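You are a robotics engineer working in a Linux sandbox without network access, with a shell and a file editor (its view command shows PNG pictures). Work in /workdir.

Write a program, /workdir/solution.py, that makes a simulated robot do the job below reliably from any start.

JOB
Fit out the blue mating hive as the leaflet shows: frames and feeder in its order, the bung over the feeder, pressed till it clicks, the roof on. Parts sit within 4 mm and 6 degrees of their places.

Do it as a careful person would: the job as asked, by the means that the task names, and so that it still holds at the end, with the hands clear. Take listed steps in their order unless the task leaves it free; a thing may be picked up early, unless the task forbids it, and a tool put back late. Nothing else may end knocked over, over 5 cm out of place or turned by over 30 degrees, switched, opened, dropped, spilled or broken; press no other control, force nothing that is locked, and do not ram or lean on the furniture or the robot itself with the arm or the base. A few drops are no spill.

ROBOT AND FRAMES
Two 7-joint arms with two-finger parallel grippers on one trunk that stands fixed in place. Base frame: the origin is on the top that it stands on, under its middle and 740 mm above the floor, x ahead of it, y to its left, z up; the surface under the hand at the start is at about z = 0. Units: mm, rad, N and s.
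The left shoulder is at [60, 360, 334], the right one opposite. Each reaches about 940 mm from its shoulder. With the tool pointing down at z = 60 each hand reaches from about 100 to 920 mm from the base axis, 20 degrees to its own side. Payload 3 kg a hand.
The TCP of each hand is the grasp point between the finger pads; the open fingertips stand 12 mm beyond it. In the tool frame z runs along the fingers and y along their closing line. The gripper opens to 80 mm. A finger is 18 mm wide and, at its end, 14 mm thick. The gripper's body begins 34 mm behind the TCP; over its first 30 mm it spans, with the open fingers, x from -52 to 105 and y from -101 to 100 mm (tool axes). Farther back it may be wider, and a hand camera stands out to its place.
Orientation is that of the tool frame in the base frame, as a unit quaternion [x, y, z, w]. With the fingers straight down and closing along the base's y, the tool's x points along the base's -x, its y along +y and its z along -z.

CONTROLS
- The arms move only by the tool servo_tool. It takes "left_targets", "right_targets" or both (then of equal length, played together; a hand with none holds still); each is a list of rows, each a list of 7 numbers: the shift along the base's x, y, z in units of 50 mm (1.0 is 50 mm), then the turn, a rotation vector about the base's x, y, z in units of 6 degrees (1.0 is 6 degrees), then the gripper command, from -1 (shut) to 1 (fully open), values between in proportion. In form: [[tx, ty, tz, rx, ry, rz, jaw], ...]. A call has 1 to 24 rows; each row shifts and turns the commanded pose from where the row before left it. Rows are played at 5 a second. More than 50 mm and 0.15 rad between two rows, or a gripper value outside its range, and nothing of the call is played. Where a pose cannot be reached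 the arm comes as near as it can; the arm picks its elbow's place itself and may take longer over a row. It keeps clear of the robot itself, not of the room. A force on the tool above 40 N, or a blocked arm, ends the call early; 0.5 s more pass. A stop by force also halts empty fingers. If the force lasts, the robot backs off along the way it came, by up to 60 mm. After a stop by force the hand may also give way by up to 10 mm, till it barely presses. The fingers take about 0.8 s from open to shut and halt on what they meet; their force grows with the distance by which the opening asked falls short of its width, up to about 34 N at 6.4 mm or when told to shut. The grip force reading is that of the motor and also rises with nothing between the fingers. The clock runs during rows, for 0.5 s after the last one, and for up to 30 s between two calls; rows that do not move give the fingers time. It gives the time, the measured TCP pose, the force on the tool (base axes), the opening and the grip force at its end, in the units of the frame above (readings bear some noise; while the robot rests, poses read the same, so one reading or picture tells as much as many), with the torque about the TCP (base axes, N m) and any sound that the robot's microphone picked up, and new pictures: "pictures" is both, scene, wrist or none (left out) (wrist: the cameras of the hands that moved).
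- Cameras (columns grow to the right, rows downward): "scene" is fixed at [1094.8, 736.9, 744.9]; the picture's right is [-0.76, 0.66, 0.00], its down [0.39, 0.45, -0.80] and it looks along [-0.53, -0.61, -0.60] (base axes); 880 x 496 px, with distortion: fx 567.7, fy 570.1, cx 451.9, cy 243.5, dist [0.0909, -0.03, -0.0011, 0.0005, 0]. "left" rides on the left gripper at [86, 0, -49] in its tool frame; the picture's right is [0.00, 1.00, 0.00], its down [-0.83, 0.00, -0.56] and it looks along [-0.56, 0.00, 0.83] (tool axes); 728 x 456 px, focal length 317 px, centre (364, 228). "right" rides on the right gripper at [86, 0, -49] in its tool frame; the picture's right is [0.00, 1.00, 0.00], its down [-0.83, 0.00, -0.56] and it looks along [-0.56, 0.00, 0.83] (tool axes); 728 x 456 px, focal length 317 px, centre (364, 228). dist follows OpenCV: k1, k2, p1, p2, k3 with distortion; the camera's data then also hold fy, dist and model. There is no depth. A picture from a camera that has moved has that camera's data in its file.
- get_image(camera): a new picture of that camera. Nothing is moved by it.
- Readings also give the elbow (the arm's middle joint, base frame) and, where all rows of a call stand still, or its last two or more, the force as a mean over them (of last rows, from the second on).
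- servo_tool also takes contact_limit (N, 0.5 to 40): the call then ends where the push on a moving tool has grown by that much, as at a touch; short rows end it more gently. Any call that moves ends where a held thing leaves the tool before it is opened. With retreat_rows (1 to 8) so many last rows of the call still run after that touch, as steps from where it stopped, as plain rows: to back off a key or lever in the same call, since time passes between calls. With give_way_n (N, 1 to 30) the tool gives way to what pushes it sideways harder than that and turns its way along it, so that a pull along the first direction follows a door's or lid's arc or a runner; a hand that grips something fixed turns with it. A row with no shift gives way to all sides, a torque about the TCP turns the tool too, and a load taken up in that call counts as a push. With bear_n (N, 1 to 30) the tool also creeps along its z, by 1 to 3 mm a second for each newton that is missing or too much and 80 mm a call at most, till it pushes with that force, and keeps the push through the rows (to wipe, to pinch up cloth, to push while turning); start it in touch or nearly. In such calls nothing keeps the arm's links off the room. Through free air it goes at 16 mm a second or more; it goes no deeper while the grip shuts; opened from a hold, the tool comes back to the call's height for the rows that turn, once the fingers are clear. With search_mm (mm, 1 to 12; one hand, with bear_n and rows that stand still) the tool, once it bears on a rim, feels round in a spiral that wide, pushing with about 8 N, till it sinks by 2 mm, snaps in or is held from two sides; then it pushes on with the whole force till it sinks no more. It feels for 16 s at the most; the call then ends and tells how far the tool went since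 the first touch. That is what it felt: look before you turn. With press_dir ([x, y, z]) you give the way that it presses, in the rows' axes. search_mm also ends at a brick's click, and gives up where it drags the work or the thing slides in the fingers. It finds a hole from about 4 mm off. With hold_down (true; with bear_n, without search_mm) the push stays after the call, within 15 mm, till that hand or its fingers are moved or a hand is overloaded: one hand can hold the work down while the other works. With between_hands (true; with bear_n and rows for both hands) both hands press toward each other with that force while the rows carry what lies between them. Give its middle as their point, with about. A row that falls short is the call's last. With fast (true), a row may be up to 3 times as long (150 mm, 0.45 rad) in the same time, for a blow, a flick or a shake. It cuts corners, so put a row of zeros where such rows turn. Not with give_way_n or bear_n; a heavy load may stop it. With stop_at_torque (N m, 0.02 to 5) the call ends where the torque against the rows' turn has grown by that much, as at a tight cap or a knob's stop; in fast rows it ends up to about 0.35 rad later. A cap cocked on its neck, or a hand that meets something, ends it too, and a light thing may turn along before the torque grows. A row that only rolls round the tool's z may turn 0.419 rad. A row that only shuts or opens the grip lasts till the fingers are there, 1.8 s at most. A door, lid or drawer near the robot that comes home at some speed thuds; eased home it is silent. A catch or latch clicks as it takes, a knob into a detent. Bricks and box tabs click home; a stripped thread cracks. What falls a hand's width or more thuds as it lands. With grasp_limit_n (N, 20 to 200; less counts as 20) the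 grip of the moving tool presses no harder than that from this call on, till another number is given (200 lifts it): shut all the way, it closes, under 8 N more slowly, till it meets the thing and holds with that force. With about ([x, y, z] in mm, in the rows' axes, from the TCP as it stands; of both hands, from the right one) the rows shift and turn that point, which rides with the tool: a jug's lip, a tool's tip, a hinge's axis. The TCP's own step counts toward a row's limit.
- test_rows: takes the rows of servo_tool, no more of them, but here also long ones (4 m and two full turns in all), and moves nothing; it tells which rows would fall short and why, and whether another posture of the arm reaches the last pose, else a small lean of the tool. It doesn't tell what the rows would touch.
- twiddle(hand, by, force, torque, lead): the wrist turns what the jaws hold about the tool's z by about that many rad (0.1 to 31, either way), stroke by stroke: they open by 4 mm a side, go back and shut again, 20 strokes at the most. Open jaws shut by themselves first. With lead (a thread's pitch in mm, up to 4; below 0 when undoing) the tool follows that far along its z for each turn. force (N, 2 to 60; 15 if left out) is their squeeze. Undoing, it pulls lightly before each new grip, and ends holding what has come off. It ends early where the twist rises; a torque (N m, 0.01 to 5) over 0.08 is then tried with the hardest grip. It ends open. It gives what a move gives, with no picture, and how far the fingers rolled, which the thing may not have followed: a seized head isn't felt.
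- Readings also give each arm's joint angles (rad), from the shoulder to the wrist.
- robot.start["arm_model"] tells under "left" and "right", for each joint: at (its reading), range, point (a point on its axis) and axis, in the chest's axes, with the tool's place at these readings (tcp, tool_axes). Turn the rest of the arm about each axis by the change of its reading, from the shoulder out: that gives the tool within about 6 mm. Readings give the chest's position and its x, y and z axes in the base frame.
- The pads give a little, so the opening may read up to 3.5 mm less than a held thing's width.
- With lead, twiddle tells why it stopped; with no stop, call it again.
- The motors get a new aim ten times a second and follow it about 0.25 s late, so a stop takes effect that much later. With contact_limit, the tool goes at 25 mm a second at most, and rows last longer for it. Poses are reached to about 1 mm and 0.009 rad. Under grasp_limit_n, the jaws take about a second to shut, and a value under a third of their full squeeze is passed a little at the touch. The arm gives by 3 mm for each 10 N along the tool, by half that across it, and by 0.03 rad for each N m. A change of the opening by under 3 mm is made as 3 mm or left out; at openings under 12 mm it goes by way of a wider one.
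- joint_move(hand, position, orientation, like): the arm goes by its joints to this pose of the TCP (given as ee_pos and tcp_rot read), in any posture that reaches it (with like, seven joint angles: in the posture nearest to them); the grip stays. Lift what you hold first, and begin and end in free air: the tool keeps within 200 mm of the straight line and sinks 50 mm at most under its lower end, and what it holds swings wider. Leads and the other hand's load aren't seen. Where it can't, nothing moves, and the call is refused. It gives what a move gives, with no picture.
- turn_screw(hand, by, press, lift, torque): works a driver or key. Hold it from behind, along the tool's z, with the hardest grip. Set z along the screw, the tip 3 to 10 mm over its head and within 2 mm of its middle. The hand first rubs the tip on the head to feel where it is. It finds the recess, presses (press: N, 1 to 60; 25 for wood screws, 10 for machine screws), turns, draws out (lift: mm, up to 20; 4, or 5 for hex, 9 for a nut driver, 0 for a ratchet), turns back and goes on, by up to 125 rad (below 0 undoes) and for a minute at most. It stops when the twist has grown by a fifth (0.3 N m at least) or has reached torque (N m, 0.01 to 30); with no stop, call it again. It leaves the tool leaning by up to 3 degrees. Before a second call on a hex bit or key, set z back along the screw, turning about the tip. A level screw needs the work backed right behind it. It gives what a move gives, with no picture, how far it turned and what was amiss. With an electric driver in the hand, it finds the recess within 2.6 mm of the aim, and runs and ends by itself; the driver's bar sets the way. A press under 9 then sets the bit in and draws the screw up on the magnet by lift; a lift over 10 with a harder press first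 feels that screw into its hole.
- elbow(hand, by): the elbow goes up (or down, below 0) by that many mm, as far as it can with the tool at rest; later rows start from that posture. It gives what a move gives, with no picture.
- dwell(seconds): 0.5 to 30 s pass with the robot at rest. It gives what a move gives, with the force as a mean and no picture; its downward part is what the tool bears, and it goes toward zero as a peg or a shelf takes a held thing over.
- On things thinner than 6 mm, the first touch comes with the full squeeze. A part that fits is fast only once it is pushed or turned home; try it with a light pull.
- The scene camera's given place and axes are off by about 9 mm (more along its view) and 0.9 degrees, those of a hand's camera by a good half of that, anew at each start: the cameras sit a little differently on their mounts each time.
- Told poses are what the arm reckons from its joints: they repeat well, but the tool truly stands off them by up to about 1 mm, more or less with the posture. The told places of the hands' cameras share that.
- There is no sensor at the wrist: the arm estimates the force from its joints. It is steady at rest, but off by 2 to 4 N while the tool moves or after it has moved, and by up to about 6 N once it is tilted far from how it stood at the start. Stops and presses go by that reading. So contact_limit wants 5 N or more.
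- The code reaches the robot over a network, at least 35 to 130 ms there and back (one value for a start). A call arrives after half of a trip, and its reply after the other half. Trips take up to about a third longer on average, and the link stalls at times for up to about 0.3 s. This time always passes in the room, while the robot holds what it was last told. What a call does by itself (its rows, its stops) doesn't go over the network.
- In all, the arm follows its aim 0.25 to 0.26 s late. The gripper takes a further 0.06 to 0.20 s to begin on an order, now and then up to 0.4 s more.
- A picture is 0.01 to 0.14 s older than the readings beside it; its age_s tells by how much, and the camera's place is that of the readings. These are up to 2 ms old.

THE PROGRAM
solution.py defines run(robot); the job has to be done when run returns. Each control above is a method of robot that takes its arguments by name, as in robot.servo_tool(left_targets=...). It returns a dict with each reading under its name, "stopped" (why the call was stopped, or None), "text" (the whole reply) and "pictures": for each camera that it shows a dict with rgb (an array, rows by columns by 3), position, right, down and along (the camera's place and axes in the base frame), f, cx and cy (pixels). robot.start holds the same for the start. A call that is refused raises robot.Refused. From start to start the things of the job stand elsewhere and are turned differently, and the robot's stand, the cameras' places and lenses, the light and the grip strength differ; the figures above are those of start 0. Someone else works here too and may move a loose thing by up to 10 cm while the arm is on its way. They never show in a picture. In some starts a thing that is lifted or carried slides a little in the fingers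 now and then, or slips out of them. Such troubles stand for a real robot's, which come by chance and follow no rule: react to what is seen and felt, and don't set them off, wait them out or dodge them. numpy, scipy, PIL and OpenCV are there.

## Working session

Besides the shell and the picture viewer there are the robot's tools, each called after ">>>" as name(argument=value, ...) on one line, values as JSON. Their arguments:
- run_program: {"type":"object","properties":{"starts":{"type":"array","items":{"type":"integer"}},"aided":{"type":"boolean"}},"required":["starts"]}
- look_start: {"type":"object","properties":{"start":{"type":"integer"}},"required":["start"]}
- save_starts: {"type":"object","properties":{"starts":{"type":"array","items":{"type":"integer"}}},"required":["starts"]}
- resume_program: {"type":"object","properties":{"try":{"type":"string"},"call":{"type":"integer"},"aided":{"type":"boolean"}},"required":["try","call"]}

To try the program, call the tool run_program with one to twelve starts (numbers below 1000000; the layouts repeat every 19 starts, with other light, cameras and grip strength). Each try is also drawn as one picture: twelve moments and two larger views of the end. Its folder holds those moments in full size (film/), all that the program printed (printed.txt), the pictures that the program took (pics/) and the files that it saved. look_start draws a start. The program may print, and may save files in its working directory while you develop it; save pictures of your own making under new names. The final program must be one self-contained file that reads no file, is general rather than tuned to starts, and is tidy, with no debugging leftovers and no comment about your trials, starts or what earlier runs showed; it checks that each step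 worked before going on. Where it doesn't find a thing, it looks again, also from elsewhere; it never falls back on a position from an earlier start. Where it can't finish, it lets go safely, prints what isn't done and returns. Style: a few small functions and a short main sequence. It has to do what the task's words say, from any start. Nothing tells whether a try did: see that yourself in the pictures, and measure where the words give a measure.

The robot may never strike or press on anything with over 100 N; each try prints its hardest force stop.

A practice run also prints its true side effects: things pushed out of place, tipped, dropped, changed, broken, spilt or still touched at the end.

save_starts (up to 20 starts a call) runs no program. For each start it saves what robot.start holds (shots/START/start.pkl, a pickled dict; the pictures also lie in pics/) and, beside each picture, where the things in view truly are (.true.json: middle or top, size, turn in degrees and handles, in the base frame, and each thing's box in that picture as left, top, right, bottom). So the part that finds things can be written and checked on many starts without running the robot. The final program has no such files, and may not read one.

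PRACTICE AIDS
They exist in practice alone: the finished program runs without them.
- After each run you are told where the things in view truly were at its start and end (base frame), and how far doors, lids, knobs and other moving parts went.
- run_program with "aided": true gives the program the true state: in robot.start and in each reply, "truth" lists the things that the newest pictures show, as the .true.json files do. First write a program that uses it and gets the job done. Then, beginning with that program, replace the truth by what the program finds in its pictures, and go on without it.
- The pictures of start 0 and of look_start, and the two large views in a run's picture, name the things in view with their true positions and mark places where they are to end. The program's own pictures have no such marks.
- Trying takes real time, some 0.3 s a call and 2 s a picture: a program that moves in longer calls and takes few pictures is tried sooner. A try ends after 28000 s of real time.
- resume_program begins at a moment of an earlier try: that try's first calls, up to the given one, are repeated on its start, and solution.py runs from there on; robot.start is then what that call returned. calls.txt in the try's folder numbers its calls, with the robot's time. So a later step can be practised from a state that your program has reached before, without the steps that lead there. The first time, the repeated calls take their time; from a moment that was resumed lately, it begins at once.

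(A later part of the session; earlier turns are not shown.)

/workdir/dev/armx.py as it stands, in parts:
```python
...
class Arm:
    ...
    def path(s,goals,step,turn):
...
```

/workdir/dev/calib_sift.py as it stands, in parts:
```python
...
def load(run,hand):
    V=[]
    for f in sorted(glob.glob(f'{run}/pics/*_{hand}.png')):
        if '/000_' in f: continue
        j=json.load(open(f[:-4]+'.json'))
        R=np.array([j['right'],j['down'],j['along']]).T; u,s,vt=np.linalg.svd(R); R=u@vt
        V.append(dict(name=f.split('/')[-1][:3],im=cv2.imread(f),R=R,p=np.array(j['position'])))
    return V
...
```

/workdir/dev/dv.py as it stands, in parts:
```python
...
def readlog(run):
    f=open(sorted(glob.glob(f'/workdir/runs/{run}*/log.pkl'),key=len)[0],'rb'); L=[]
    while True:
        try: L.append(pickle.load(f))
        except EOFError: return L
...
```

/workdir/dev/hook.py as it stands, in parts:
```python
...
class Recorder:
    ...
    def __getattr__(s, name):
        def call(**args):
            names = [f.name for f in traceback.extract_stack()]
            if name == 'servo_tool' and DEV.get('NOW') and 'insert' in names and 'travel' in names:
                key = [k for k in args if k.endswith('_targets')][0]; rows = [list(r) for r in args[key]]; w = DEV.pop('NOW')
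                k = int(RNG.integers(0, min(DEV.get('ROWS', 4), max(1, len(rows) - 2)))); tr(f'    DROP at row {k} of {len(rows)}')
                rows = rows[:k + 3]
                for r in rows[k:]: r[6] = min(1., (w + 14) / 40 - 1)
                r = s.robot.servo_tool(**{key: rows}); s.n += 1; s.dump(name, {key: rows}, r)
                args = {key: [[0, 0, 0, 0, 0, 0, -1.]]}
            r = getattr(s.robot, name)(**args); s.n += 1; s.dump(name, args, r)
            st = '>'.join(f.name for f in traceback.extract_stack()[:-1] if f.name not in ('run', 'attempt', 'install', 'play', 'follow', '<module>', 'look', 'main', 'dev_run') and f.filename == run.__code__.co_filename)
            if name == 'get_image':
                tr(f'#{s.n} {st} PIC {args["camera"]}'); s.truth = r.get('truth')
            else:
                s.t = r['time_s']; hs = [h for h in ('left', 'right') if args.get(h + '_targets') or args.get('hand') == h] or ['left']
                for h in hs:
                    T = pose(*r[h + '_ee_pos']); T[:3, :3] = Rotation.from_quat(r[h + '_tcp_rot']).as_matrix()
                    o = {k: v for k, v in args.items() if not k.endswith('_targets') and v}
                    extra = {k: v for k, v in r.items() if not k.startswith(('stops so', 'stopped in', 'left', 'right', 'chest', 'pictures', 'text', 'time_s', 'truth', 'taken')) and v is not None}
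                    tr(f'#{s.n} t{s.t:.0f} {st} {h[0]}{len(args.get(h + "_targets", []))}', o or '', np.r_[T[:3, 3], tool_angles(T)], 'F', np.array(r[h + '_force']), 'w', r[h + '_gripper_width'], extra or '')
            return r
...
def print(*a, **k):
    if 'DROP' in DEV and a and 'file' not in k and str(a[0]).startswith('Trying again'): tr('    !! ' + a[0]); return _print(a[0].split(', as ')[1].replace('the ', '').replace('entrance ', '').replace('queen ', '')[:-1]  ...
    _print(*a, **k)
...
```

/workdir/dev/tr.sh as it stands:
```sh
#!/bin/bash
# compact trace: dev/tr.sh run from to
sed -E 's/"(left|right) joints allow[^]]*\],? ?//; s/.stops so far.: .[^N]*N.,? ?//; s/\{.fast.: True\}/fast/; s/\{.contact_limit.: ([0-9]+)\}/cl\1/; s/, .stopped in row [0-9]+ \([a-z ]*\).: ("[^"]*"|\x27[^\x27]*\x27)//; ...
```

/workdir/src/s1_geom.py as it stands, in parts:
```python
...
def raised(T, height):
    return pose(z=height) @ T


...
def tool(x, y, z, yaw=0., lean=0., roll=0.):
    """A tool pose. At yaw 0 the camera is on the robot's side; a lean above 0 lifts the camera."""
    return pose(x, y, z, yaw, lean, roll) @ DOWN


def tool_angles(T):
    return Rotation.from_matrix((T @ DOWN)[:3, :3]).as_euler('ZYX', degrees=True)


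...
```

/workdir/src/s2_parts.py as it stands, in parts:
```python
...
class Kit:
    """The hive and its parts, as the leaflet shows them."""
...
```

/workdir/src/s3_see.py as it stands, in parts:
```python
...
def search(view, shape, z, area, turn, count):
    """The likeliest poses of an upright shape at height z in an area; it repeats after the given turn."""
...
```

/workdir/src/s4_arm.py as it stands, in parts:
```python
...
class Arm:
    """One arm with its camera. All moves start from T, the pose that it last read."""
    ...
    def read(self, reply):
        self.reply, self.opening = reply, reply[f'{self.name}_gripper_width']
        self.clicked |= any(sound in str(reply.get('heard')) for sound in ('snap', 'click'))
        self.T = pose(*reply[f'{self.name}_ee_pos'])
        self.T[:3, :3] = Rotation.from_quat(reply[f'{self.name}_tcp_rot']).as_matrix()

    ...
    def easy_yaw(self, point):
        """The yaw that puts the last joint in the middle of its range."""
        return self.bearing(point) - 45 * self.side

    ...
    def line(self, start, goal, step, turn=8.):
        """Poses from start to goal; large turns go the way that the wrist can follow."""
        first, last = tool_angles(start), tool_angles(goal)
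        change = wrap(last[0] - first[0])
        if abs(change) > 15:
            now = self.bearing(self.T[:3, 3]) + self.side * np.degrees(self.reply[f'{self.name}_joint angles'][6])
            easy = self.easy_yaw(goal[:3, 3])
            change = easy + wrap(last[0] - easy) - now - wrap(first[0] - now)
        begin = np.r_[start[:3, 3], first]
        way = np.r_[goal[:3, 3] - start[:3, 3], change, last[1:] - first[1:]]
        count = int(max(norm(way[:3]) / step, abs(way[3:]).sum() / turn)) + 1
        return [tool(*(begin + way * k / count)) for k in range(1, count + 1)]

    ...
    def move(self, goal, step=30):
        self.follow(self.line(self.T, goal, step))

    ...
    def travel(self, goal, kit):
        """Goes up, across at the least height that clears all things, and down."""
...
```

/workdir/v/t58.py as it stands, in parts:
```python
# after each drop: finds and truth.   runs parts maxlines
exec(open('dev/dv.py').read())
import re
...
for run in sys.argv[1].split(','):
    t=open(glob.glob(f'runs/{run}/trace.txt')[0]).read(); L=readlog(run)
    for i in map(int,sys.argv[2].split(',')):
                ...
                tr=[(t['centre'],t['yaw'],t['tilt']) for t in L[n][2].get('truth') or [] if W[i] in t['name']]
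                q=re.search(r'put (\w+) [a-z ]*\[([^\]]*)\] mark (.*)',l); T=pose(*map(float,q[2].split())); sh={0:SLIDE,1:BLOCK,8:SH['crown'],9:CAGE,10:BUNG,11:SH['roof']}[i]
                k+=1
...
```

```bash
cd /workdir && cat > v/t61.py <<'E'
exec(open('dev/dv.py').read())
import re
for run in sys.argv[1].split(','):
    t=open(glob.glob(f'runs/{run}/trace.txt')[0]).read().splitlines(); L=readlog(run); seen=set()
    for i,l in enumerate(t):
        if 'held up' in l:
            p=[x for x in t[:i] if x.startswith('#')][-1]; n=int(p[1:].split()[0]); r=L[n][2]; h='left' if 'left arm' in l else 'right'
            key=re.sub(r'[\d.\-]+','',p[:60])
            if key in seen: continue
            seen.add(key)
            print(run,re.sub(' +',' ',p)[:130]); print('   ',r[h+'_joint angles'],r[h+'_elbow'],r['stopped']); print('   ',[x[:300] for x in r['text'].splitlines() if not x.startswith(('left_','right_','chest','time_s','truth'))][:4])
E
python3 v/t61.py 018_start72,018_start73,018_start78,018_start67; W=150 dev/tr.sh 017_start72 33 45;  W=150 dev/tr.sh 018_start72 53 75 | grep -v "PIC"
```

```text
018_start72 #41 t135 clear_front>shift>set_down>travel r19 [330.0 314.0 151.8 29.9 0.4 -0.1] F [ 1.7 1.9 -7.5] w 20.0 
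    [-1.745, -0.771, 2.868, 1.415, 0.232, 0.991, 0.546] [130.0, -91.0, 505.0] None
    ['right hand out of reach, approached as far as the arm can: row 9 (row 9: the arm would meet the other arm; short by 5.0 mm and 0.105 rad)', "right joints allow a turn about the tool's z of: [0.0, -4.014]"]
018_start73 #129 t442 take>travel r19 {'fast': True} [ 469.4 -269.6 254.7 75.0 -13.9 0.5] F [-1.1 0.6 -1.4] w 32.0 {'stopped': 'stopped in row
    [1.103, -0.543, -0.984, 2.653, -0.333, 0.74, -0.901] [65.0, -501.9, 628.0] stopped in row 11 (right hand): the arm was blocked; the commanded pose is now the measured one
    ["right joints allow a turn about the tool's z of: [3.316, -3.316]", 'the right upper arm leant on something, up to 19 N', 'stops so far: 1', 'stopped in row 11 (right hand): the arm was blocked; the commanded pose is now the measured one']
018_start73 #144 t495 insert>travel r12 [586.6 49.5 100.5 156.7 -27.5 0.0] F [ 0.1 0.2 -0.7] w 11.3 {'the right upper arm leant on something, 
    [2.855, -1.642, -1.6, 1.379, -1.155, 1.564, -1.651] [385.8, -370.1, 308.9] None
    ['right hand out of reach, approached as far as the arm can: row 5 (row 5: joint 1 at its end (1 is at the shoulder); short by 6.0 mm and 0.052 rad)', "right joints allow a turn about the tool's z of: [3.665, -1.92]", 'the right upper arm leant on something, up to 24 N', 'stops so far: 1']
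018_start73 #177 t608 insert>travel r12 [594.6 44.3 99.5 155.6 -27.7 0.2] F [-0.6 -0.9 0.1] w 11.3 {'the right upper arm leant on something, u
    [2.857, -1.628, -1.616, 1.358, -1.136, 1.559, -1.66] [386.0, -370.0, 312.1] None
    ['right hand out of reach, approached as far as the arm can: row 5 (row 5: joint 1 at its end (1 is at the shoulder); short by 10.0 mm and 0.07 rad)', "right joints allow a turn about the tool's z of: [3.665, -1.92]", 'the right upper arm leant on something, up to 16 N', 'stops so far: 1']
018_start73 #213 t733 insert>set_down>travel r24 [593.2 202.5 173.0 175.2 62.4 -0.3] F [-1.8 1.3 -1.4] w 11.3 {'stopped': 'stopped in row 22 (
    [1.689, 1.129, -1.038, 1.623, -0.44, 0.342, -1.421] [95.0, -49.9, 430.9] stopped in row 22 (right hand): the arm was blocked (forearm on something outside); the commanded pose is now the measured one
    ["right joints allow a turn about the tool's z of: [1.745, -2.618]", 'the right forearm leant on something, up to 52 N', 'stops so far: 2', 'stopped in row 22 (right hand): the arm was blocked (forearm on something outside); the commanded pose is now the measured one']
018_start73 #490 t2152 track_down>look_again>look_down>travel l9 {'fast': True} [603.2 679.2 304.8 -0.2 29.7 0.2] F [ 0.8 3.2 -1.9] w 80.0 
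    [-2.854, -1.213, 1.611, 1.176, 0.787, 1.97, -1.014] [368.1, 355.0, 440.9] None
    ['left hand out of reach, approached as far as the arm can: row 6 (row 6: joint 1 at its end (1 is at the shoulder); short by 50.0 mm and 0.0 rad)', "left joints allow a turn about the tool's z of: [2.618, -3.142]", 'stops so far: 2']
018_start78 #211 t634 insert>set_down>travel l7 [ 561.5 -260.0 244.3 -65.9 -0.3 -0.2] F [-0.5 -0.7 0.1] w 12.2 
    [0.668, 1.237, 0.89, 0.476, -0.82, 1.583, -0.12] [268.0, 114.1, 387.9] None
    ['left hand out of reach, approached as far as the arm can: row 1 (row 1: the arm is stretched; short by 13.0 mm and 0.122 rad)', "left joints allow a turn about the tool's z of: [3.491, -2.269]"]
018_start78 #298 t931 insert>set_down>travel l16 [ 442.4 -158.6 246.5 179.8 0.7 -0.0] F [0.1 1.7 0.2] w 12.4 
    [-0.091, 1.503, 1.775, 1.695, -1.489, 1.765, -1.527] [380.2, 308.2, 372.0] None
    ['left hand out of reach, approached as far as the arm can: row 4 (row 4: the arm would meet the other arm; short by 30.0 mm and 0.0 rad)', "left joints allow a turn about the tool's z of: [2.094, -1.222]"]
018_start67 #304 t952 press>let_go>move r4 [382.0 323.5 226.3 119.9 -13.2 0.2] F [-0.1 -0.6 0.0] w 52.3 
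    [0.916, 0.703, 0.239, 1.368, 0.052, 0.962, -1.031] [206.0, -137.0, 522.9] None
    ["right joints allow a turn about the tool's z of: [3.316, -2.967]"]
#33 t79 clear_front>shift>take>travel r22 fast [344.6 350.8 187.1 -17.8 0.1 0] F [2 -1.7 1.7] w 49.9 
#34 clear_front>shift>take>confirm PIC right
 put confirm hive body [322.5 286.9 -0.7 -18.2 0 -0.2] mark 0.91
#35 t80 clear_front>shift>take>move r2 [343.2 352.5 162.3 -18.3 -0.3 -0.3] F [1.4 0.3 0.8] w 49.9 
#36 t82 clear_front>shift>take>feel r8 cl9 [344.8 351.2 127.2 -18.3 0.1 0] F [-0.3 -0.2 1.2] w 49.9 
#37 t83 clear_front>shift>take>fingers r1 [344.8 351.4 127.3 -18.2 0.1 0] F [-0.1 1 1.2] w 20 
#38 t85 clear_front>shift>take r3 [345.4 351.8 150.9 -18.4 -0.1 0.2] F [1.2 0.3 -6.7] w 20 
#39 t90 clear_front>shift>set_down>travel r19 [306.4 251.5 153.2 89.8 0.7 -0.4] F [1.6 0.8 -7.9] w 20 
#40 t93 clear_front>shift>set_down>feel r11 cl7 [307.1 253 128.1 89.8 0 -0.2] F [0.6 1 -6.5] w 20 
#41 t94 clear_front>shift>set_down>let_go>release>fingers r1 [308 253 127.8 89.9 -0.5 0.2] F [1.1 -0.6 1.4] w 49.9 
#42 t95 clear_front>shift>set_down>let_go>move r4 [307.6 252.8 197.4 89.9 -0.5 0.2] F [-0.8 2.5 0.1] w 49.9 
#43 t100 clear_front>refresh>look_down>use>park>travel r20 fast [319.4 -600.5 429.6 2.6 0.1 -0.2] F [1.5 0 0.2] w 49.9 
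#44 t104 clear_front>refresh>look_down>travel l12 fast [391.2 256.7 335.5 0 30 0] F [-0.3 -1 0.5] w 80 
#45 clear_front>refresh>look_down PIC left
 put refresh hive body [375.1 252 0 90 0 0] mark 0.96
#53 t176 clear_front>look_down>travel l9 fast [463.5 142.2 365.1 -0.1 30 -0.3] F [0.7 -0.9 0.2] w 80 
#55 t178 clear_front>look_down>travel l10 fast [464.2 413.3 365.6 0.2 29.8 0.2] F [1.1 -0.9 -1.3] w 80 
#57 t190 clear_front>shift>take>use>park>travel l10 fast [319.9 599.2 430.6 -2.3 0.1 0] F [0.5 1 0.4] w 80 
#58 t196 clear_front>shift>take>travel r22 fast [342.7 353.5 187.7 -18.3 0.1 -0.4] F [1.6 -0.3 1] w 49.9 
 put confirm hive body [321.2 287.6 -0.7 -18.5 -0.1 -0.2] mark 0.93
#60 t197 clear_front>shift>take>move r2 [343.2 352.8 162.2 -18.2 0.1 0.2] F [-0.7 -1.3 0.1] w 49.9 
#61 t199 clear_front>shift>take>feel r8 cl9 [343.4 351.9 152 -18.5 0 -0.1] F [1 -2.2 1.5] w 49.9 
#62 t200 clear_front>shift>take>move r3 [342.5 352.5 202.5 -18.5 0 -0.1] F [0.7 0.2 -0.5] w 49.9 
 !! Trying again, as something is in the way of the hive body.
#63 t206 refresh>look_down>use>park>travel r22 fast [320.8 -599.4 429.8 2.3 0 0.3] F [0.7 1.1 0.3] w 49.9 
#64 t209 refresh>look_down>travel l11 fast [336.8 292.3 335.8 0 29.8 -0.1] F [-0.4 0.5 0.8] w 80 
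 put refresh hive body [321.3 288.1 0.1 -18.3 0 0] mark 0.98
#66 t213 track_down>look_down>travel l11 fast [606.5 134.1 295.8 0.2 30.3 0.2] F [0.4 -1.4 1] w 80 
#68 t218 track_down>look_again>look_down>travel l7 fast [606.3 24 275.7 0 29.9 -0.1] F [0.4 -1 1.2] w 80 
 put track_down floor slide [586.3 130.2 10 -0.7 0 -0.4] mark 0.77
#70 t234 clear_front>look_down>travel l9 fast [464.2 142.3 364.7 0 29.9 -0.1] F [0.7 -0.3 0.8] w 80 
#72 t237 clear_front>look_down>travel l10 fast [463.1 412.4 366.3 0.1 30.1 0.3] F [0.2 -0.9 0.8] w 80 
#74 t250 clear_front>shift>take>use>park>travel l10 fast [319.9 600.1 429.2 -2.4 0 0.1] F [0.8 0.9 0.1] w 80 
#75 t257 clear_front>shift>take>travel r22 fast [342.9 352.5 188.2 -18.6 -0.1 0] F [0.5 -1.6 -0.5] w 49.9 
```

```bash
cd /workdir && cat > v/t62.py <<'E'
exec(open('dev/dv.py').read())
import re
for d in sorted(os.path.dirname(f) for p in sys.argv[1].split(',') for f in glob.glob(f'runs/{p}*/log.pkl')):
    run=d.split('/')[-1]; L=readlog(run); R=[r for n,a,r in L if 'left_elbow' in r and n!='get_image']; s=run
    for h in('left','right'):
        J=np.array([r[h+'_joint angles'] for r in R]); E=np.array([r[h+'_elbow'] for r in R])
        s+=f" | {h[0]} j1 {J[:,0].min():.1f}..{J[:,0].max():.1f} j3 {J[:,2].min():.1f}..{J[:,2].max():.1f} ez {E[:,2].min():.0f}"
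    T=' '.join(r['text'] for r in R)
    print(s,'| leant',len(re.findall('leant',T)),'reach',[(n,m) for n,(_,_,r) in enumerate(L) for m in re.findall(r'\(row \d+: ([^;]*); short by ([\d.]+) mm and ([\d.]+)',r.get('text',''))][:3])
E
python3 v/t62.py 010,015,017 | cut -c1-260; python3 - <<'E'
import pickle
d=pickle.load(open('/workdir/shots/0/start.pkl','rb')); print(d['arm_model'])
E
```

```text
010_start38 | l j1 -2.6..0.7 j3 -0.3..2.4 ez 361 | r j1 -2.1..0.6 j3 -0.2..2.1 ez 443 | leant 0 reach []
010_start39 | l j1 -2.6..0.1 j3 -0.1..2.5 ez 407 | r j1 -2.5..0.8 j3 -0.1..2.4 ez 486 | leant 0 reach []
010_start40 | l j1 -2.6..0.2 j3 -0.4..2.5 ez 346 | r j1 -2.6..0.5 j3 -0.2..2.4 ez 361 | leant 0 reach []
010_start41 | l j1 -2.7..0.3 j3 -0.2..2.5 ez 421 | r j1 -0.9..0.8 j3 -0.1..0.9 ez 522 | leant 0 reach []
010_start42 | l j1 -2.5..0.2 j3 -0.2..2.5 ez 411 | r j1 -0.7..0.8 j3 -0.1..0.7 ez 534 | leant 0 reach []
010_start43 | l j1 -1.9..1.2 j3 -0.8..2.4 ez 408 | r j1 -2.4..0.6 j3 -0.4..2.3 ez 441 | leant 0 reach []
010_start44 | l j1 -2.6..0.2 j3 -0.2..1.9 ez 394 | r j1 -0.9..0.9 j3 -0.1..0.8 ez 520 | leant 0 reach []
010_start45 | l j1 -2.6..0.2 j3 -0.2..2.2 ez 380 | r j1 -0.9..0.9 j3 -0.1..1.0 ez 529 | leant 0 reach []
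010_start46 | l j1 -2.3..0.6 j3 -0.5..2.0 ez 395 | r j1 -0.7..0.9 j3 -0.3..0.7 ez 531 | leant 0 reach []
010_start47 | l j1 -2.6..0.2 j3 -0.2..2.5 ez 411 | r j1 -0.7..0.8 j3 -0.1..0.8 ez 532 | leant 0 reach []
010_start48 | l j1 -0.7..1.1 j3 -0.7..0.9 ez 481 | r j1 -2.4..0.9 j3 -0.1..2.4 ez 467 | leant 0 reach []
010_start49 | l j1 -2.5..0.2 j3 -0.4..2.5 ez 386 | r j1 -0.8..0.6 j3 -0.3..0.9 ez 382 | leant 0 reach []
015_start50 | l j1 -2.6..0.6 j3 -0.5..2.2 ez 441 | r j1 -0.7..0.8 j3 -0.1..0.7 ez 537 | leant 0 reach []
015_start51 | l j1 -2.6..1.2 j3 -0.7..2.2 ez 425 | r j1 -2.4..0.8 j3 -0.1..2.4 ez 472 | leant 0 reach []
015_start52 | l j1 -1.6..1.1 j3 -0.7..2.3 ez 490 | r j1 -0.7..0.9 j3 -0.2..0.6 ez 496 | leant 0 reach []
015_start53 | l j1 -0.4..1.2 j3 -0.8..0.6 ez 454 | r j1 -2.5..0.7 j3 -0.5..2.7 ez 433 | leant 0 reach []
015_start54 | l j1 -2.5..0.5 j3 -0.3..2.5 ez 413 | r j1 -1.2..0.6 j3 -0.2..1.7 ez 403 | leant 0 reach []
015_start55 | l j1 -2.5..0.6 j3 -0.3..2.5 ez 355 | r j1 -2.1..0.6 j3 -0.2..2.1 ez 415 | leant 0 reach []
015_start56 | l j1 -0.7..1.1 j3 -0.7..0.7 ez 436 | r j1 -0.7..0.9 j3 -0.4..0.7 ez 521 | leant 0 reach []
015_start57 | l j1 -2.5..0.2 j3 -0.3..2.3 ez 347 | r j1 -0.8..0.7 j3 -0.2..0.8 ez 479 | leant 0 reach []
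015_start58 | l j1 -2.6..0.2 j3 -0.3..2.3 ez 430 | r j1 -2.5..0.8 j3 -0.1..2.7 ez 500 | leant 0 reach []
015_start59 | l j1 -2.6..0.2 j3 -0.4..2.3 ez 347 | r j1 -2.6..0.5 j3 -0.2..2.3 ez 369 | leant 0 reach []
015_start60 | l j1 -2.6..0.4 j3 -0.4..2.5 ez 438 | r j1 -0.8..0.8 j3 -0.1..0.7 ez 519 | leant 0 reach []
015_start61 | l j1 -2.5..0.3 j3 -0.3..2.5 ez 408 | r j1 -0.8..0.8 j3 -0.1..0.8 ez 544 | leant 0 reach []
017_start67 | l j1 -0.4..1.2 j3 -0.8..0.6 ez 487 | r j1 -2.4..0.9 j3 -0.1..2.3 ez 448 | leant 0 reach []
017_start68 | l j1 -2.6..0.3 j3 -0.4..2.5 ez 391 | r j1 -0.8..0.6 j3 -0.3..0.9 ez 376 | leant 0 reach []
017_start69 | l j1 -2.9..0.2 j3 -0.3..2.2 ez 426 | r j1 -0.8..0.8 j3 -0.0..0.8 ez 535 | leant 0 reach []
017_start70 | l j1 -2.6..1.2 j3 -0.7..2.2 ez 426 | r j1 -2.5..0.9 j3 -0.1..2.4 ez 474 | leant 0 reach []
017_start71 | l j1 -2.5..1.3 j3 -0.9..2.5 ez 439 | r j1 -0.7..0.9 j3 -0.2..0.6 ez 493 | leant 0 reach []
017_start72 | l j1 -1.5..1.5 j3 -1.1..2.2 ez 430 | r j1 -2.5..0.6 j3 -0.5..2.5 ez 427 | leant 0 reach []
017_start73 | l j1 -0.9..0.7 j3 -0.4..1.7 ez 419 | r j1 -2.2..0.6 j3 -0.2..2.2 ez 404 | leant 0 reach []
017_start74 | l j1 -2.5..0.5 j3 -0.3..2.5 ez 355 | r j1 -2.1..0.7 j3 -0.2..2.1 ez 419 | leant 0 reach []
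017_start75 | l j1 -0.6..1.2 j3 -0.8..0.7 ez 436 | r j1 -2.5..0.6 j3 -0.5..2.3 ez 481 | leant 0 reach []
017_start76 | l j1 -2.5..0.5 j3 -0.4..2.4 ez 364 | r j1 -1.0..0.7 j3 -0.5..1.6 ez 464 | leant 0 reach []
017_start77 | l j1 -2.6..0.2 j3 -0.2..2.5 ez 419 | r j1 -2.5..0.8 j3 -0.1..2.5 ez 489 | leant 0 reach []
017_start78 | l j1 -2.6..0.2 j3 -0.4..2.5 ez 345 | r j1 -2.5..0.5 j3 -0.2..2.3 ez 371 | leant 0 reach []
{'left': {'at': [-0.10332, -0.15603, 0.0014, 2.28987, 0.00035, 1.0074, -0.10175], 'range': [[-2.86234, 2.86234], [-1.72788, 1.72788], [-2.86234, 2.86234], [0.10472, 3.03687], [-2.86234, 2.86234], [-0.57596, 3.12414], [-3.64774, 2.07694]], 'point': [[60.0, 360.0, 0.0], [60.0, 360.0, 0.0], [11.2, 354.9, 312.2], [92.3, 363.2, 325.0], [459.1, 400.8, 189.8], [459.1, 400.8, 189.8], [546.6, 409.8, 82.8]], 'axis': [[0.0, 0.0, -1.0], [-0.1032, 0.9947, 0.0], [0.1545, 0.016, -0.9879], [-0.1018, 0.9948, 0.0002], [-0.8412, -0.0862, 0.5339], [-0.102, 0.9948, 0.0], [-0.0003, 0.0, 1.0]], 'slides': [False, False, False, False, False, False, False], 'tcp': [546.7, 409.8, -17.2], 'tool_axes': [[-1.0, -0.0003, -0.0003], [-0.0003, 1.0, 0.0], [0.0003, 0.0, -1.0]]}, 'right': {'at': [0.54419, -0.1042, 0.08692, 2.05216, 0.00925, 1.19276, 0.62814], 'range': [[-2.86234, 2.86234], [-1.72788, 1.72788], [-2.86234, 2.86234], [0.10472, 3.03687], [-2.86234, 2.86234], [-0.57596, 3.12414], [-3.64774, 2.07694]], 'point': [[60.0, -360.0, 0.0], [60.0, -360.0, 0.0], [31.9, -377.0, 314.3], [98.1, -328.6, 322.9], [411.3, -100.6, 258.0], [411.3, -100.6, 258.0], [482.6, -49.0, 151.0]], 'axis': [[0.0, 0.0, 1.0], [-0.5177, 0.8555, 0.0], [-0.089, -0.0538, 0.9946], [-0.5896, 0.8076, -0.009], [0.7527, 0.5454, -0.3686], [-0.5869, 0.8097, -0.0004], [0.0006, 0.0, -1.0]], 'slides': [False, False, False, False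, False, False, False], 'tcp': [482.7, -49.0, 51.0], 'tool_axes': [[-1.0, 0.001, -0.0006], [0.001, 1.0, 0.0], [0.0006, 0.0, -1.0]]}}
```

```bash
cd /workdir && cat > v/t63.py <<'E'
exec(open('dev/dv.py').read())
import re
run,h=sys.argv[1:3]; a,b=map(int,sys.argv[3:5]); L=readlog(run); t={int(l[1:].split()[0]):l for l in open(glob.glob(f'runs/{run}/trace.txt')[0]) if l[0]=='#'}; last=np.zeros(7)+9
for n,(nm,args,r) in enumerate(L):
    if a<=n<=b and args.get(h+'_targets'):
        J=np.array(r[h+'_joint angles'])
        if abs(J-last)[[0,2]].max()>.45: print(n,t[n].split()[2][-28:],re.search(r'\[([^\]]*)\]',t[n])[1].replace('  ',' ').replace('  ',' '),J.round(1),np.round(r[h+'_elbow']).astype(int)); last=J
E
python3 v/t63.py 017_start68 left 0 300; echo; python3 v/t63.py 018_start73 right 0 150
```

```text
3 survey>travel 519.5 339.3 453.2 -0.1 30.0 0.2 [ 0.1  0.  -0.1  1.7  0.   2.   0. ] [155 356 646]
13 survey>calibrate>travel 301.4 13.2 315.4 -1.3 -0.0 -0.5 [ 0.2 -0.5  0.7  2.5  0.4  1.1  0.6] [-41 324 642]
19 nd>look_down>use>park>travel 318.8 599.1 430.3 -2.3 -0.3 0.0 [-0.9 -0.7  0.1  2.4  0.1  1.4 -0.8] [-18 255 633]
25 ont>refresh>look_down>travel 591.1 318.6 319.7 0.1 30.3 0.0 [-0.5  0.4  0.7  1.6 -0.1  1.7  0.2] [239 404 604]
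27 lear_front>shift>take>travel 632.6 90.3 84.8 1.4 0.2 -0.1 [-0.1  0.7  0.6  1.9 -0.5  0.7  0.8] [320 339 530]
47 take>use>park>travel 319.7 600.2 430.1 -2.5 -0.2 0.0 [-1.  -0.7  0.2  2.4  0.1  1.4 -0.9] [ -1 241 632]
70 take>travel  570.4 229.5 95.1 -179.8 -28.2 0.3 [-0.1  0.6  0.3  1.9 -0.1  1.2 -2.9] [299 354 557]
95 insert>insert>travel 396.7 -78.2 272.5 1.7 -0.1 0.5 [-0.9 -0.3  1.8  2.1  0.4  1.   0.7] [ 53 214 626]
104 take>travel 412.9 415.7 175.2 -14.8 0.3 -0.2 [-0.7 -0.3  0.6  2.8  0.3  0.6 -0.6] [ 62 300 655]
110 insert>insert>travel 395.2 -41.2 273.6 1.5 -0.2 -0.0 [-0.7 -0.5  1.5  2.2  0.6  1.   0.5] [ 10 204 617]
119 take>travel 371.7 261.4 175.4 -14.9 0.2 -0.0 [-0.4 -0.5  0.9  2.9  0.6  0.7 -0.4] [-18 254 633]
125 insert>insert>travel 395.3 -5.3 274.0 1.6 -0.3 0.2 [-0.6 -0.6  1.4  2.3  0.6  1.1  0.4] [-16 201 609]
130 t>insert>enter_straight>feel 394.2 -6.0 150.0 1.3 -0.1 -0.0 [-1.  -0.6  1.9  2.4  0.8  0.8  0.3] [ 23 157 587]
134 take>travel 381.0 300.9 174.8 -14.9 0.3 -0.4 [-0.6 -0.5  0.9  2.9  0.7  0.7 -0.5] [ -3 245 633]
142 insert>insert>move 392.7 30.0 173.1 1.6 0.5 0.2 [-0.8 -0.6  1.6  2.4  0.8  0.9  0.2] [ -2 167 590]
150 take>travel 422.8 455.6 175.5 -14.7 0.5 0.2 [-1.1 -0.3  0.9  2.8  0.4  0.6 -0.8] [ 90 284 650]
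158 insert>insert>move 390.9 66.4 173.4 1.5 -0.5 -0.1 [-0.8 -0.8  1.6  2.5  1.   1.   0. ] [-38 147 561]
169 take>travel 401.2 378.4 178.1 -14.9 0.1 -0.5 [-1.  -0.6  1.   2.8  0.8  0.8 -0.8] [ 40 207 622]
179 t>insert>enter_straight>move 391.7 101.6 173.6 2.1 -0.1 -0.0 [-0.8 -0.9  1.5  2.6  1.1  1.1 -0.1] [-57 128 532]
184 take>travel 575.2 330.5 94.2 -14.7 15.0 0.0 [-2.  -0.9  2.   2.1  0.8  1.1 -0.7] [236 147 508]
190 insert>insert>travel 393.4 30.0 275.7 1.8 15.4 0.1 [-0.9 -0.8  1.4  2.2  0.9  1.5  0.1] [ -8 144 570]
199 take>use>park>travel 320.5 599.8 429.4 -2.4 0.2 -0.0 [-1.1 -0.7  0.3  2.4  0.2  1.4 -0.9] [ 13 231 630]
217 take>travel  472.7 -241.7 104.9 -118.4 -0.4 -0.4 [-1.7 -1.   2.4  1.4  0.7  1.  -1.4] [142  68 454]
228 t>insert>enter_straight>feel  389.9 101.9 176.5 -148.0 1.2 -0.0 [-1.4  0.2  2.   2.6 -0.4  0.6 -1.6] [144 389 648]
234 sh>look_down>use>park>travel 319.3 599.8 430.3 -2.3 -0.1 -0.2 [-2.6  1.2  2.3  2.4 -0.7  1.8 -0. ] [-136  557  506]

1 survey>travel  521.2 -230.5 452.0 0.2 30.0 0.2 [ 0.2  0.1 -0.   1.6  0.1  2.   0.2] [ 168 -335  641]
6 survey>calibrate>travel 295.1 -10.9 316.0 2.1 0.1 0.1 [ 0.5 -0.4  0.4  2.5  0.2  1.   0.8] [  -4 -358  654]
12 ey>calibrate>use>park>travel  320.0 -601.3 430.2 2.3 0.0 -0.0 [-0.5 -0.7 -0.2  2.4 -0.1  1.4 -0.7] [ -60 -307  633]
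26 >look_again>look_down>travel  518.6 -343.2 274.5 -0.4 30.0 -0.5 [-0.3  0.1  0.3  2.  -0.   1.5  0.1] [ 180 -366  638]
28 sh>look_down>use>park>travel  319.6 -599.8 430.0 2.5 -0.1 -0.1 [-0.5 -0.7 -0.2  2.4 -0.1  1.4 -0.7] [ -60 -305  633]
45 track_down>look_down>travel 613.6 -80.1 294.9 -0.3 30.0 -0.2 [ 0.1  0.6  0.5  1.3 -0.   1.7  0.5] [ 305 -307  544]
49 y>shift>take>use>park>travel  319.2 -599.8 430.3 2.4 -0.1 -0.0 [-0.6 -0.7 -0.1  2.4 -0.1  1.4 -0.7] [ -54 -297  633]
61 take>travel  632.2 -108.8 88.2 120.0 -20.1 0.0 [ 0.2  0.6  0.2  1.9  0.4  0.8 -2. ] [ 302 -300  545]
82 p>shift>take>use>park>travel  319.1 -598.8 430.5 2.5 -0.0 0.3 [-0.8 -0.7  0.   2.4  0.   1.4 -0.8] [ -29 -269  635]
98 stand_up>shift>take>travel 596.1 48.2 112.0 89.9 -29.7 -0.1 [ 0.1  0.7  0.5  1.9  0.4  0.4 -1.4] [ 304 -286  538]
104 and_up>shift>set_down>travel 607.1 39.8 83.4 -15.7 37.9 -0.3 [ 0.6  1.1 -0.1  1.1  0.5  1.6  0.6] [ 330 -196  416]
109 wn>look_down>use>park>travel  320.3 -600.6 429.7 2.2 0.1 -0.2 [ 0.2 -0.9 -0.7  2.4 -0.5  1.5 -0.3] [-131 -446  585]
129 take>travel  469.4 -269.6 254.7 75.0 -13.9 0.5 [ 1.1 -0.5 -1.   2.7 -0.3  0.7 -0.9] [  65 -502  628]
130 sh>look_down>use>park>travel  319.5 -600.5 430.6 2.2 -0.2 -0.1 [ 0.2 -0.9 -0.7  2.4 -0.5  1.5 -0.3] [-132 -446  584]
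138 take>travel 612.4 43.0 88.4 144.4 -28.3 -0.0 [ 2.9 -1.4 -1.9  1.4 -0.9  1.3 -1.6] [ 386 -373  353]
149 sh>look_down>use>park>travel  319.3 -599.5 429.0 2.3 -0.1 0.3 [ 0.6 -1.2 -0.8  2.4 -0.7  1.8 -0. ] [-137 -556  506]
```

```bash
cd /workdir && python3 - <<'E'
exec(open('dev/dv.py').read())
L=readlog('018_start72')
for n in (35,58,60,61,75,78,79,80,81):
    r=L[n][2]
    if L[n][0]!='get_image': print(n,np.round(r['right_joint angles'],2),r['right_elbow'],r['stopped'],[x[:200] for x in r['text'].splitlines() if not x.startswith(('left_','right_','chest','time_s','truth'))][:3])
E
python3 v/t63.py 017_start72 right 0 60; echo; python3 v/t63.py 018_start72 right 0 85; echo;  python3 v/t63.py 017_start78 right 150 300
```

```text
35 [-1.56 -0.99  2.46  1.09  0.58  1.25  1.27] [108.9, -59.9, 454.1] None ["right joints allow a turn about the tool's z of: [0.698, -5.061]"]
58 [-1.59 -0.98  2.52  1.08  0.54  1.24  1.3 ] [112.9, -62.1, 454.8] None ["right joints allow a turn about the tool's z of: [0.0, -5.061]"]
60 [-1.75 -0.92  2.83  1.13  0.28  1.12  1.39] [139.1, -70.9, 462.7] None ["right joints allow a turn about the tool's z of: [0.0, -5.061]"]
61 [-1.77 -0.93  2.85  1.14  0.26  1.11  1.4 ] [142.0, -70.1, 459.0] None ['right hand out of reach, approached as far as the arm can: row 3 (row 3: the arm would meet the other arm; short by 3.0 mm and 0.0 rad)', "right joints allow a turn about the tool's z of: [0.0, 0.0]"]
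75 [ 0.78  1.    0.71  1.1  -0.62  1.25  1.77] [234.0, -111.0, 453.0] None ["right joints allow a turn about the tool's z of: [0.349, -5.411]"]
78 [ 0.8   1.07  0.67  1.12 -0.64  1.16  1.78] [238.1, -103.9, 430.2] None ["right joints allow a turn about the tool's z of: [0.349, -5.585]"]
79 [ 0.8   1.06  0.67  1.12 -0.64  1.15  1.78] [238.9, -104.1, 430.0] None ["right joints allow a turn about the tool's z of: [0.349, -5.585]"]
80 [ 0.79  1.03  0.67  1.12 -0.62  1.18  1.78] [235.9, -106.9, 442.2] None ["right joints allow a turn about the tool's z of: [0.349, -5.585]"]
81 [ 0.38  0.94  1.04  1.64 -0.9   1.11  0.1 ] [294.1, -190.2, 486.0] None ["right joints allow a turn about the tool's z of: [2.443, -3.84]"]
1 survey>travel  521.8 -232.4 452.6 -0.1 29.9 -0.0 [ 0.3  0.1 -0.1  1.6  0.1  2.   0.2] [ 168 -335  641]
5 nd>look_down>use>park>travel  320.0 -599.2 429.9 2.5 0.3 0.1 [-0.  -0.8 -0.5  2.4 -0.4  1.4 -0.4] [-112 -394  610]
9 survey>calibrate>travel 236.0 255.0 316.4 22.8 -0.2 -0.2 [ 0.5  0.4  0.9  1.7 -0.4  1.2  1.1] [ 182 -215  600]
15 ey>calibrate>use>park>travel  320.4 -599.1 430.6 2.1 -0.0 0.1 [-2.4  1.3  2.3  2.3 -0.8  1.9  0.1] [-120 -598  467]
33 lear_front>shift>take>travel 344.6 350.8 187.1 -17.8 0.1 -0.0 [-1.6 -1.   2.5  1.1  0.6  1.2  1.3] [107 -61 456]
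43 sh>look_down>use>park>travel  319.4 -600.5 429.6 2.6 0.1 -0.2 [-2.4  1.3  2.3  2.3 -0.9  1.9  0.1] [-118 -603  461]

1 survey>travel  521.7 -232.4 452.3 0.1 30.0 -0.1 [ 0.3  0.1 -0.1  1.6  0.1  2.   0.2] [ 169 -335  641]
5 in>look_down>use>park>travel  319.3 -599.8 430.0 2.1 0.0 -0.0 [-0.  -0.8 -0.5  2.4 -0.4  1.4 -0.4] [-114 -396  608]
13 survey>calibrate>travel 235.8 255.5 315.9 23.4 -0.2 0.3 [ 0.5  0.4  0.9  1.7 -0.4  1.2  1.1] [ 182 -216  600]
19 ey>calibrate>use>park>travel  319.7 -599.2 430.7 2.7 0.1 -0.2 [-2.4  1.3  2.3  2.3 -0.8  1.9  0.1] [-120 -598  466]
35 lear_front>shift>take>travel 344.0 352.4 187.8 -18.2 -0.1 -0.3 [-1.6 -1.   2.5  1.1  0.6  1.2  1.3] [109 -60 454]
46 sh>look_down>use>park>travel  320.4 -600.4 429.0 2.3 -0.0 0.1 [-2.3  1.4  2.3  2.3 -0.9  2.   0.2] [-100 -628  430]
58 lear_front>shift>take>travel 342.7 353.5 187.7 -18.3 0.1 -0.4 [-1.6 -1.   2.5  1.1  0.5  1.2  1.3] [113 -62 455]
63 sh>look_down>use>park>travel  320.8 -599.4 429.8 2.3 -0.0 0.3 [-2.3  1.5  2.3  2.3 -0.9  2.   0.2] [ -98 -630  428]
75 lear_front>shift>take>travel 342.9 352.5 188.2 -18.6 -0.1 0.0 [ 0.8  1.   0.7  1.1 -0.6  1.2  1.8] [ 234 -111  453]
85 sh>look_down>use>park>travel  319.8 -599.7 430.4 2.3 0.2 -0.2 [-2.3  1.4  2.3  2.3 -0.9  2.   0.2] [-101 -626  434]

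187 refresh>look_down>travel 428.2 -93.2 343.4 0.1 29.7 0.0 [-1.8  0.   2.3  2.   0.2  1.6  0.5] [ 131 -323  651]
189 r>>look_down>use>park>travel  320.3 -599.7 430.2 2.4 0.3 0.0 [-2.5  1.2  2.3  2.3 -0.8  1.8  0. ] [-131 -571  495]
224 take>travel  648.7 -331.7 140.1 175.6 0.0 1.1 [-1.1  1.4  1.5  2.  -1.4  1.5 -2.3] [ 264 -610  382]
248 insert>insert>move 403.7 -3.0 194.4 60.8 1.4 -0.3 [-0.7  0.8  1.5  2.3 -0.9  1.1  0.4] [ 289 -432  556]
259 take>travel  492.3 -542.7 143.4 94.0 0.1 0.4 [-1.9  1.3  1.6  2.4 -1.4  1.4 -1.2] [  39 -677  411]
265 insert>insert>travel 406.1 -92.1 279.8 90.6 0.0 -0.2 [-1.1  0.9  1.9  2.4 -0.9  1.3 -0.3] [ 230 -532  553]
275 park>travel  319.2 -600.1 429.2 2.4 0.0 -0.3 [-2.4  1.4  2.3  2.3 -0.9  1.9  0.1] [-116 -606  456]
```

```bash
cd /workdir && cat src/s1_geom.py src/s2_parts.py src/s3_see.py src/s4_arm.py > solution.py && cat >> solution.py <<'E'

def run(robot):
    robot.start['pictures'] = {h: dict(position=[0, 0, 0], right=[1, 0, 0], down=[0, 1, 0], along=[0, 0, 1]) for h in ('left', 'right')}
    R, L = Arm(robot, 'right'), Arm(robot, 'left'); kit = Kit()
    def show(a, what):
        r = a.reply; print(what, 't%.1f' % r['time_s'], np.round(a.T[:3, 3]), np.round(tool_angles(a.T)), np.round(r[a.name + '_joint angles'], 1), np.round(r[a.name + '_elbow']), r['stopped'], [x[:160] for x in r['text'].splitlines() if not x.startswith(('left', 'right_', 'right j', 'chest', 'time_s', 'truth'))][:3])
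    def jm(a, T, like):
        try: a.read(robot.joint_move(hand=a.name, position=T[:3, 3].tolist(), orientation=Rotation.from_matrix(T[:3, :3]).as_quat().tolist(), like=like)); show(a, 'jm')
        except robot.Refused as e: print('refused', e)
    like = [0, 0, 0, 2.2, 0, 1, 0]
    home = lambda a: tool(320, 600 * a.side, 430, a.easy_yaw((320, 600 * a.side)))
    show(R, 'start'); jm(R, home(R), like)
    R.move(raised(R.T, -30)); show(R, 'down 30')
    R.travel(tool(236, 255, 316, 23), kit); show(R, 'across')
    jm(R, home(R), like)
    R.travel(tool(236, 255, 316, 23), kit); show(R, 'across')
    R.travel(home(R), kit); show(R, 'home')
    R.read(robot.elbow(hand='right', by=200)); show(R, 'elbow')
    jm(R, tool(480, -500, 430, 0), like)
    jm(R, home(R), like)
E
```

```text
(no output)
```

>>> resume_program(try="017_start72", call=15, aided=true)

```text
start 72: the program ran to its end; ended at 62 s after 9 calls; force stops 0; side effects: none; picture: runs/019_start72/film.png
truly, at the start (base frame, mm): hive body middle [320.0, 279.0, 79.0], turned -18.0 degrees; floor slide middle [588.0, 172.0, 21.0], turned -1.0 degrees; entrance block middle [675.0, 328.0, 19.0], turned 7.0 degrees; yellow wax frame middle [387.0, 541.0, 69.0], turned 94.0 degrees; brown comb frame middle [393.0, 462.0, 69.0], turned 94.0 degrees; brown comb frame middle [381.0, 621.0, 69.0], turned 94.0 degrees; yellow wax frame middle [378.0, 661.0, 69.0], turned 94.0 degrees; yellow wax frame middle [390.0, 502.0, 69.0], turned 94.0 degrees; frame feeder middle [384.0, 581.0, 69.0], turned 94.0 degrees; crown board middle [544.0, 636.0, 24.0], turned 94.0 degrees; queen cage middle [651.0, -33.0, 46.0], turned 175.0 degrees; hive roof middle [525.0, -257.0, 49.0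], turned -61.0 degrees; cork bung middle [499.0, -45.0, 32.0], turned 87.0 degrees; front hive board middle [588.0, 218.0, 5.0], turned 89.0 degrees; right hive board middle [475.0, 568.0, 54.0], turned 94.0 degrees; left hive board middle [533.0, -155.0, 33.0], turned 87.0 degrees
truly, at the end (base frame, mm): hive body middle [320.0, 279.0, 79.0], turned -18.0 degrees; floor slide middle [588.0, 172.0, 21.0], turned -1.0 degrees; entrance block middle [675.0, 328.0, 19.0], turned 7.0 degrees; yellow wax frame middle [387.0, 541.0, 69.0], turned 94.0 degrees; brown comb frame middle [393.0, 462.0, 69.0], turned 94.0 degrees; brown comb frame middle [381.0, 621.0, 69.0], turned 94.0 degrees; yellow wax frame middle [378.0, 661.0, 69.0], turned 94.0 degrees; yellow wax frame middle [390.0, 502.0, 69.0], turned 94.0 degrees; frame feeder middle [384.0, 581.0, 69.0], turned 94.0 degrees; crown board middle [544.0, 636.0, 24.0], turned 94.0 degrees; queen cage middle [651.0, -33.0, 46.0], turned 175.0 degrees; hive roof middle [525.0, -257.0, 49.0], turned -61.0 degrees; cork bung middle [499.0, -45.0, 32.0], turned 87.0 degrees; right hive board middle [475.0, 568.0, 54.0], turned 94.0 degrees; new carrot seed tin middle [230.0, 930.0, 141.0], turned 106.0 degrees
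start t33.4 [ 320. -599.  431.] [ 2. -0.  0.] [-2.4  1.3  2.3  2.3 -0.8  1.9  0.1] [-120. -598.  467.] None []
jm t39.1 [ 320. -600.  429.] [ 2.  0. -0.] [-0.5 -0.7 -0.2  2.4 -0.1  1.4 -0.7] [ -64. -311.  632.] None []
down 30 t40.3 [ 320. -600.  400.] [2. 0. 0.] [-0.5 -0.7 -0.2  2.5 -0.1  1.3 -0.7] [ -64. -312.  633.] None []
across t45.0 [235. 255. 316.] [23. -0. -0.] [-0.8 -0.7  1.8  1.7  0.7  1.3  0.5] [ -30. -142.  560.] None []
jm t49.1 [ 320. -600.  430.] [ 2. -0.  0.] [-0.5 -0.7 -0.2  2.4 -0.1  1.4 -0.7] [ -66. -313.  632.] None []
across t53.9 [236. 255. 315.] [23.  0.  0.] [-0.8 -0.8  1.8  1.7  0.8  1.3  0.4] [ -37. -138.  553.] None []
home t58.5 [ 320. -600.  429.] [2. 0. 0.] [-0.5 -0.7 -0.2  2.4 -0.1  1.4 -0.6] [ -68. -316.  631.] None []
elbow t59.4 [ 320. -600.  429.] [ 2.  0. -0.] [-0.5 -0.7 -0.2  2.4 -0.1  1.4 -0.6] [ -68. -316.  631.] None ['right hand out of reach, approached as far as the arm can: row 1']
jm t60.8 [ 480. -499.  430.] [0. 0. 0.] [-0.3 -0.4 -0.   2.2  0.   1.3 -0.3] [  25. -348.  658.] None []
jm t62.2 [ 320. -600.  430.] [ 2. -0.  0.] [-0.5 -0.7 -0.2  2.4 -0.1  1.4 -0.7] [ -64. -312.  632.] None []
```

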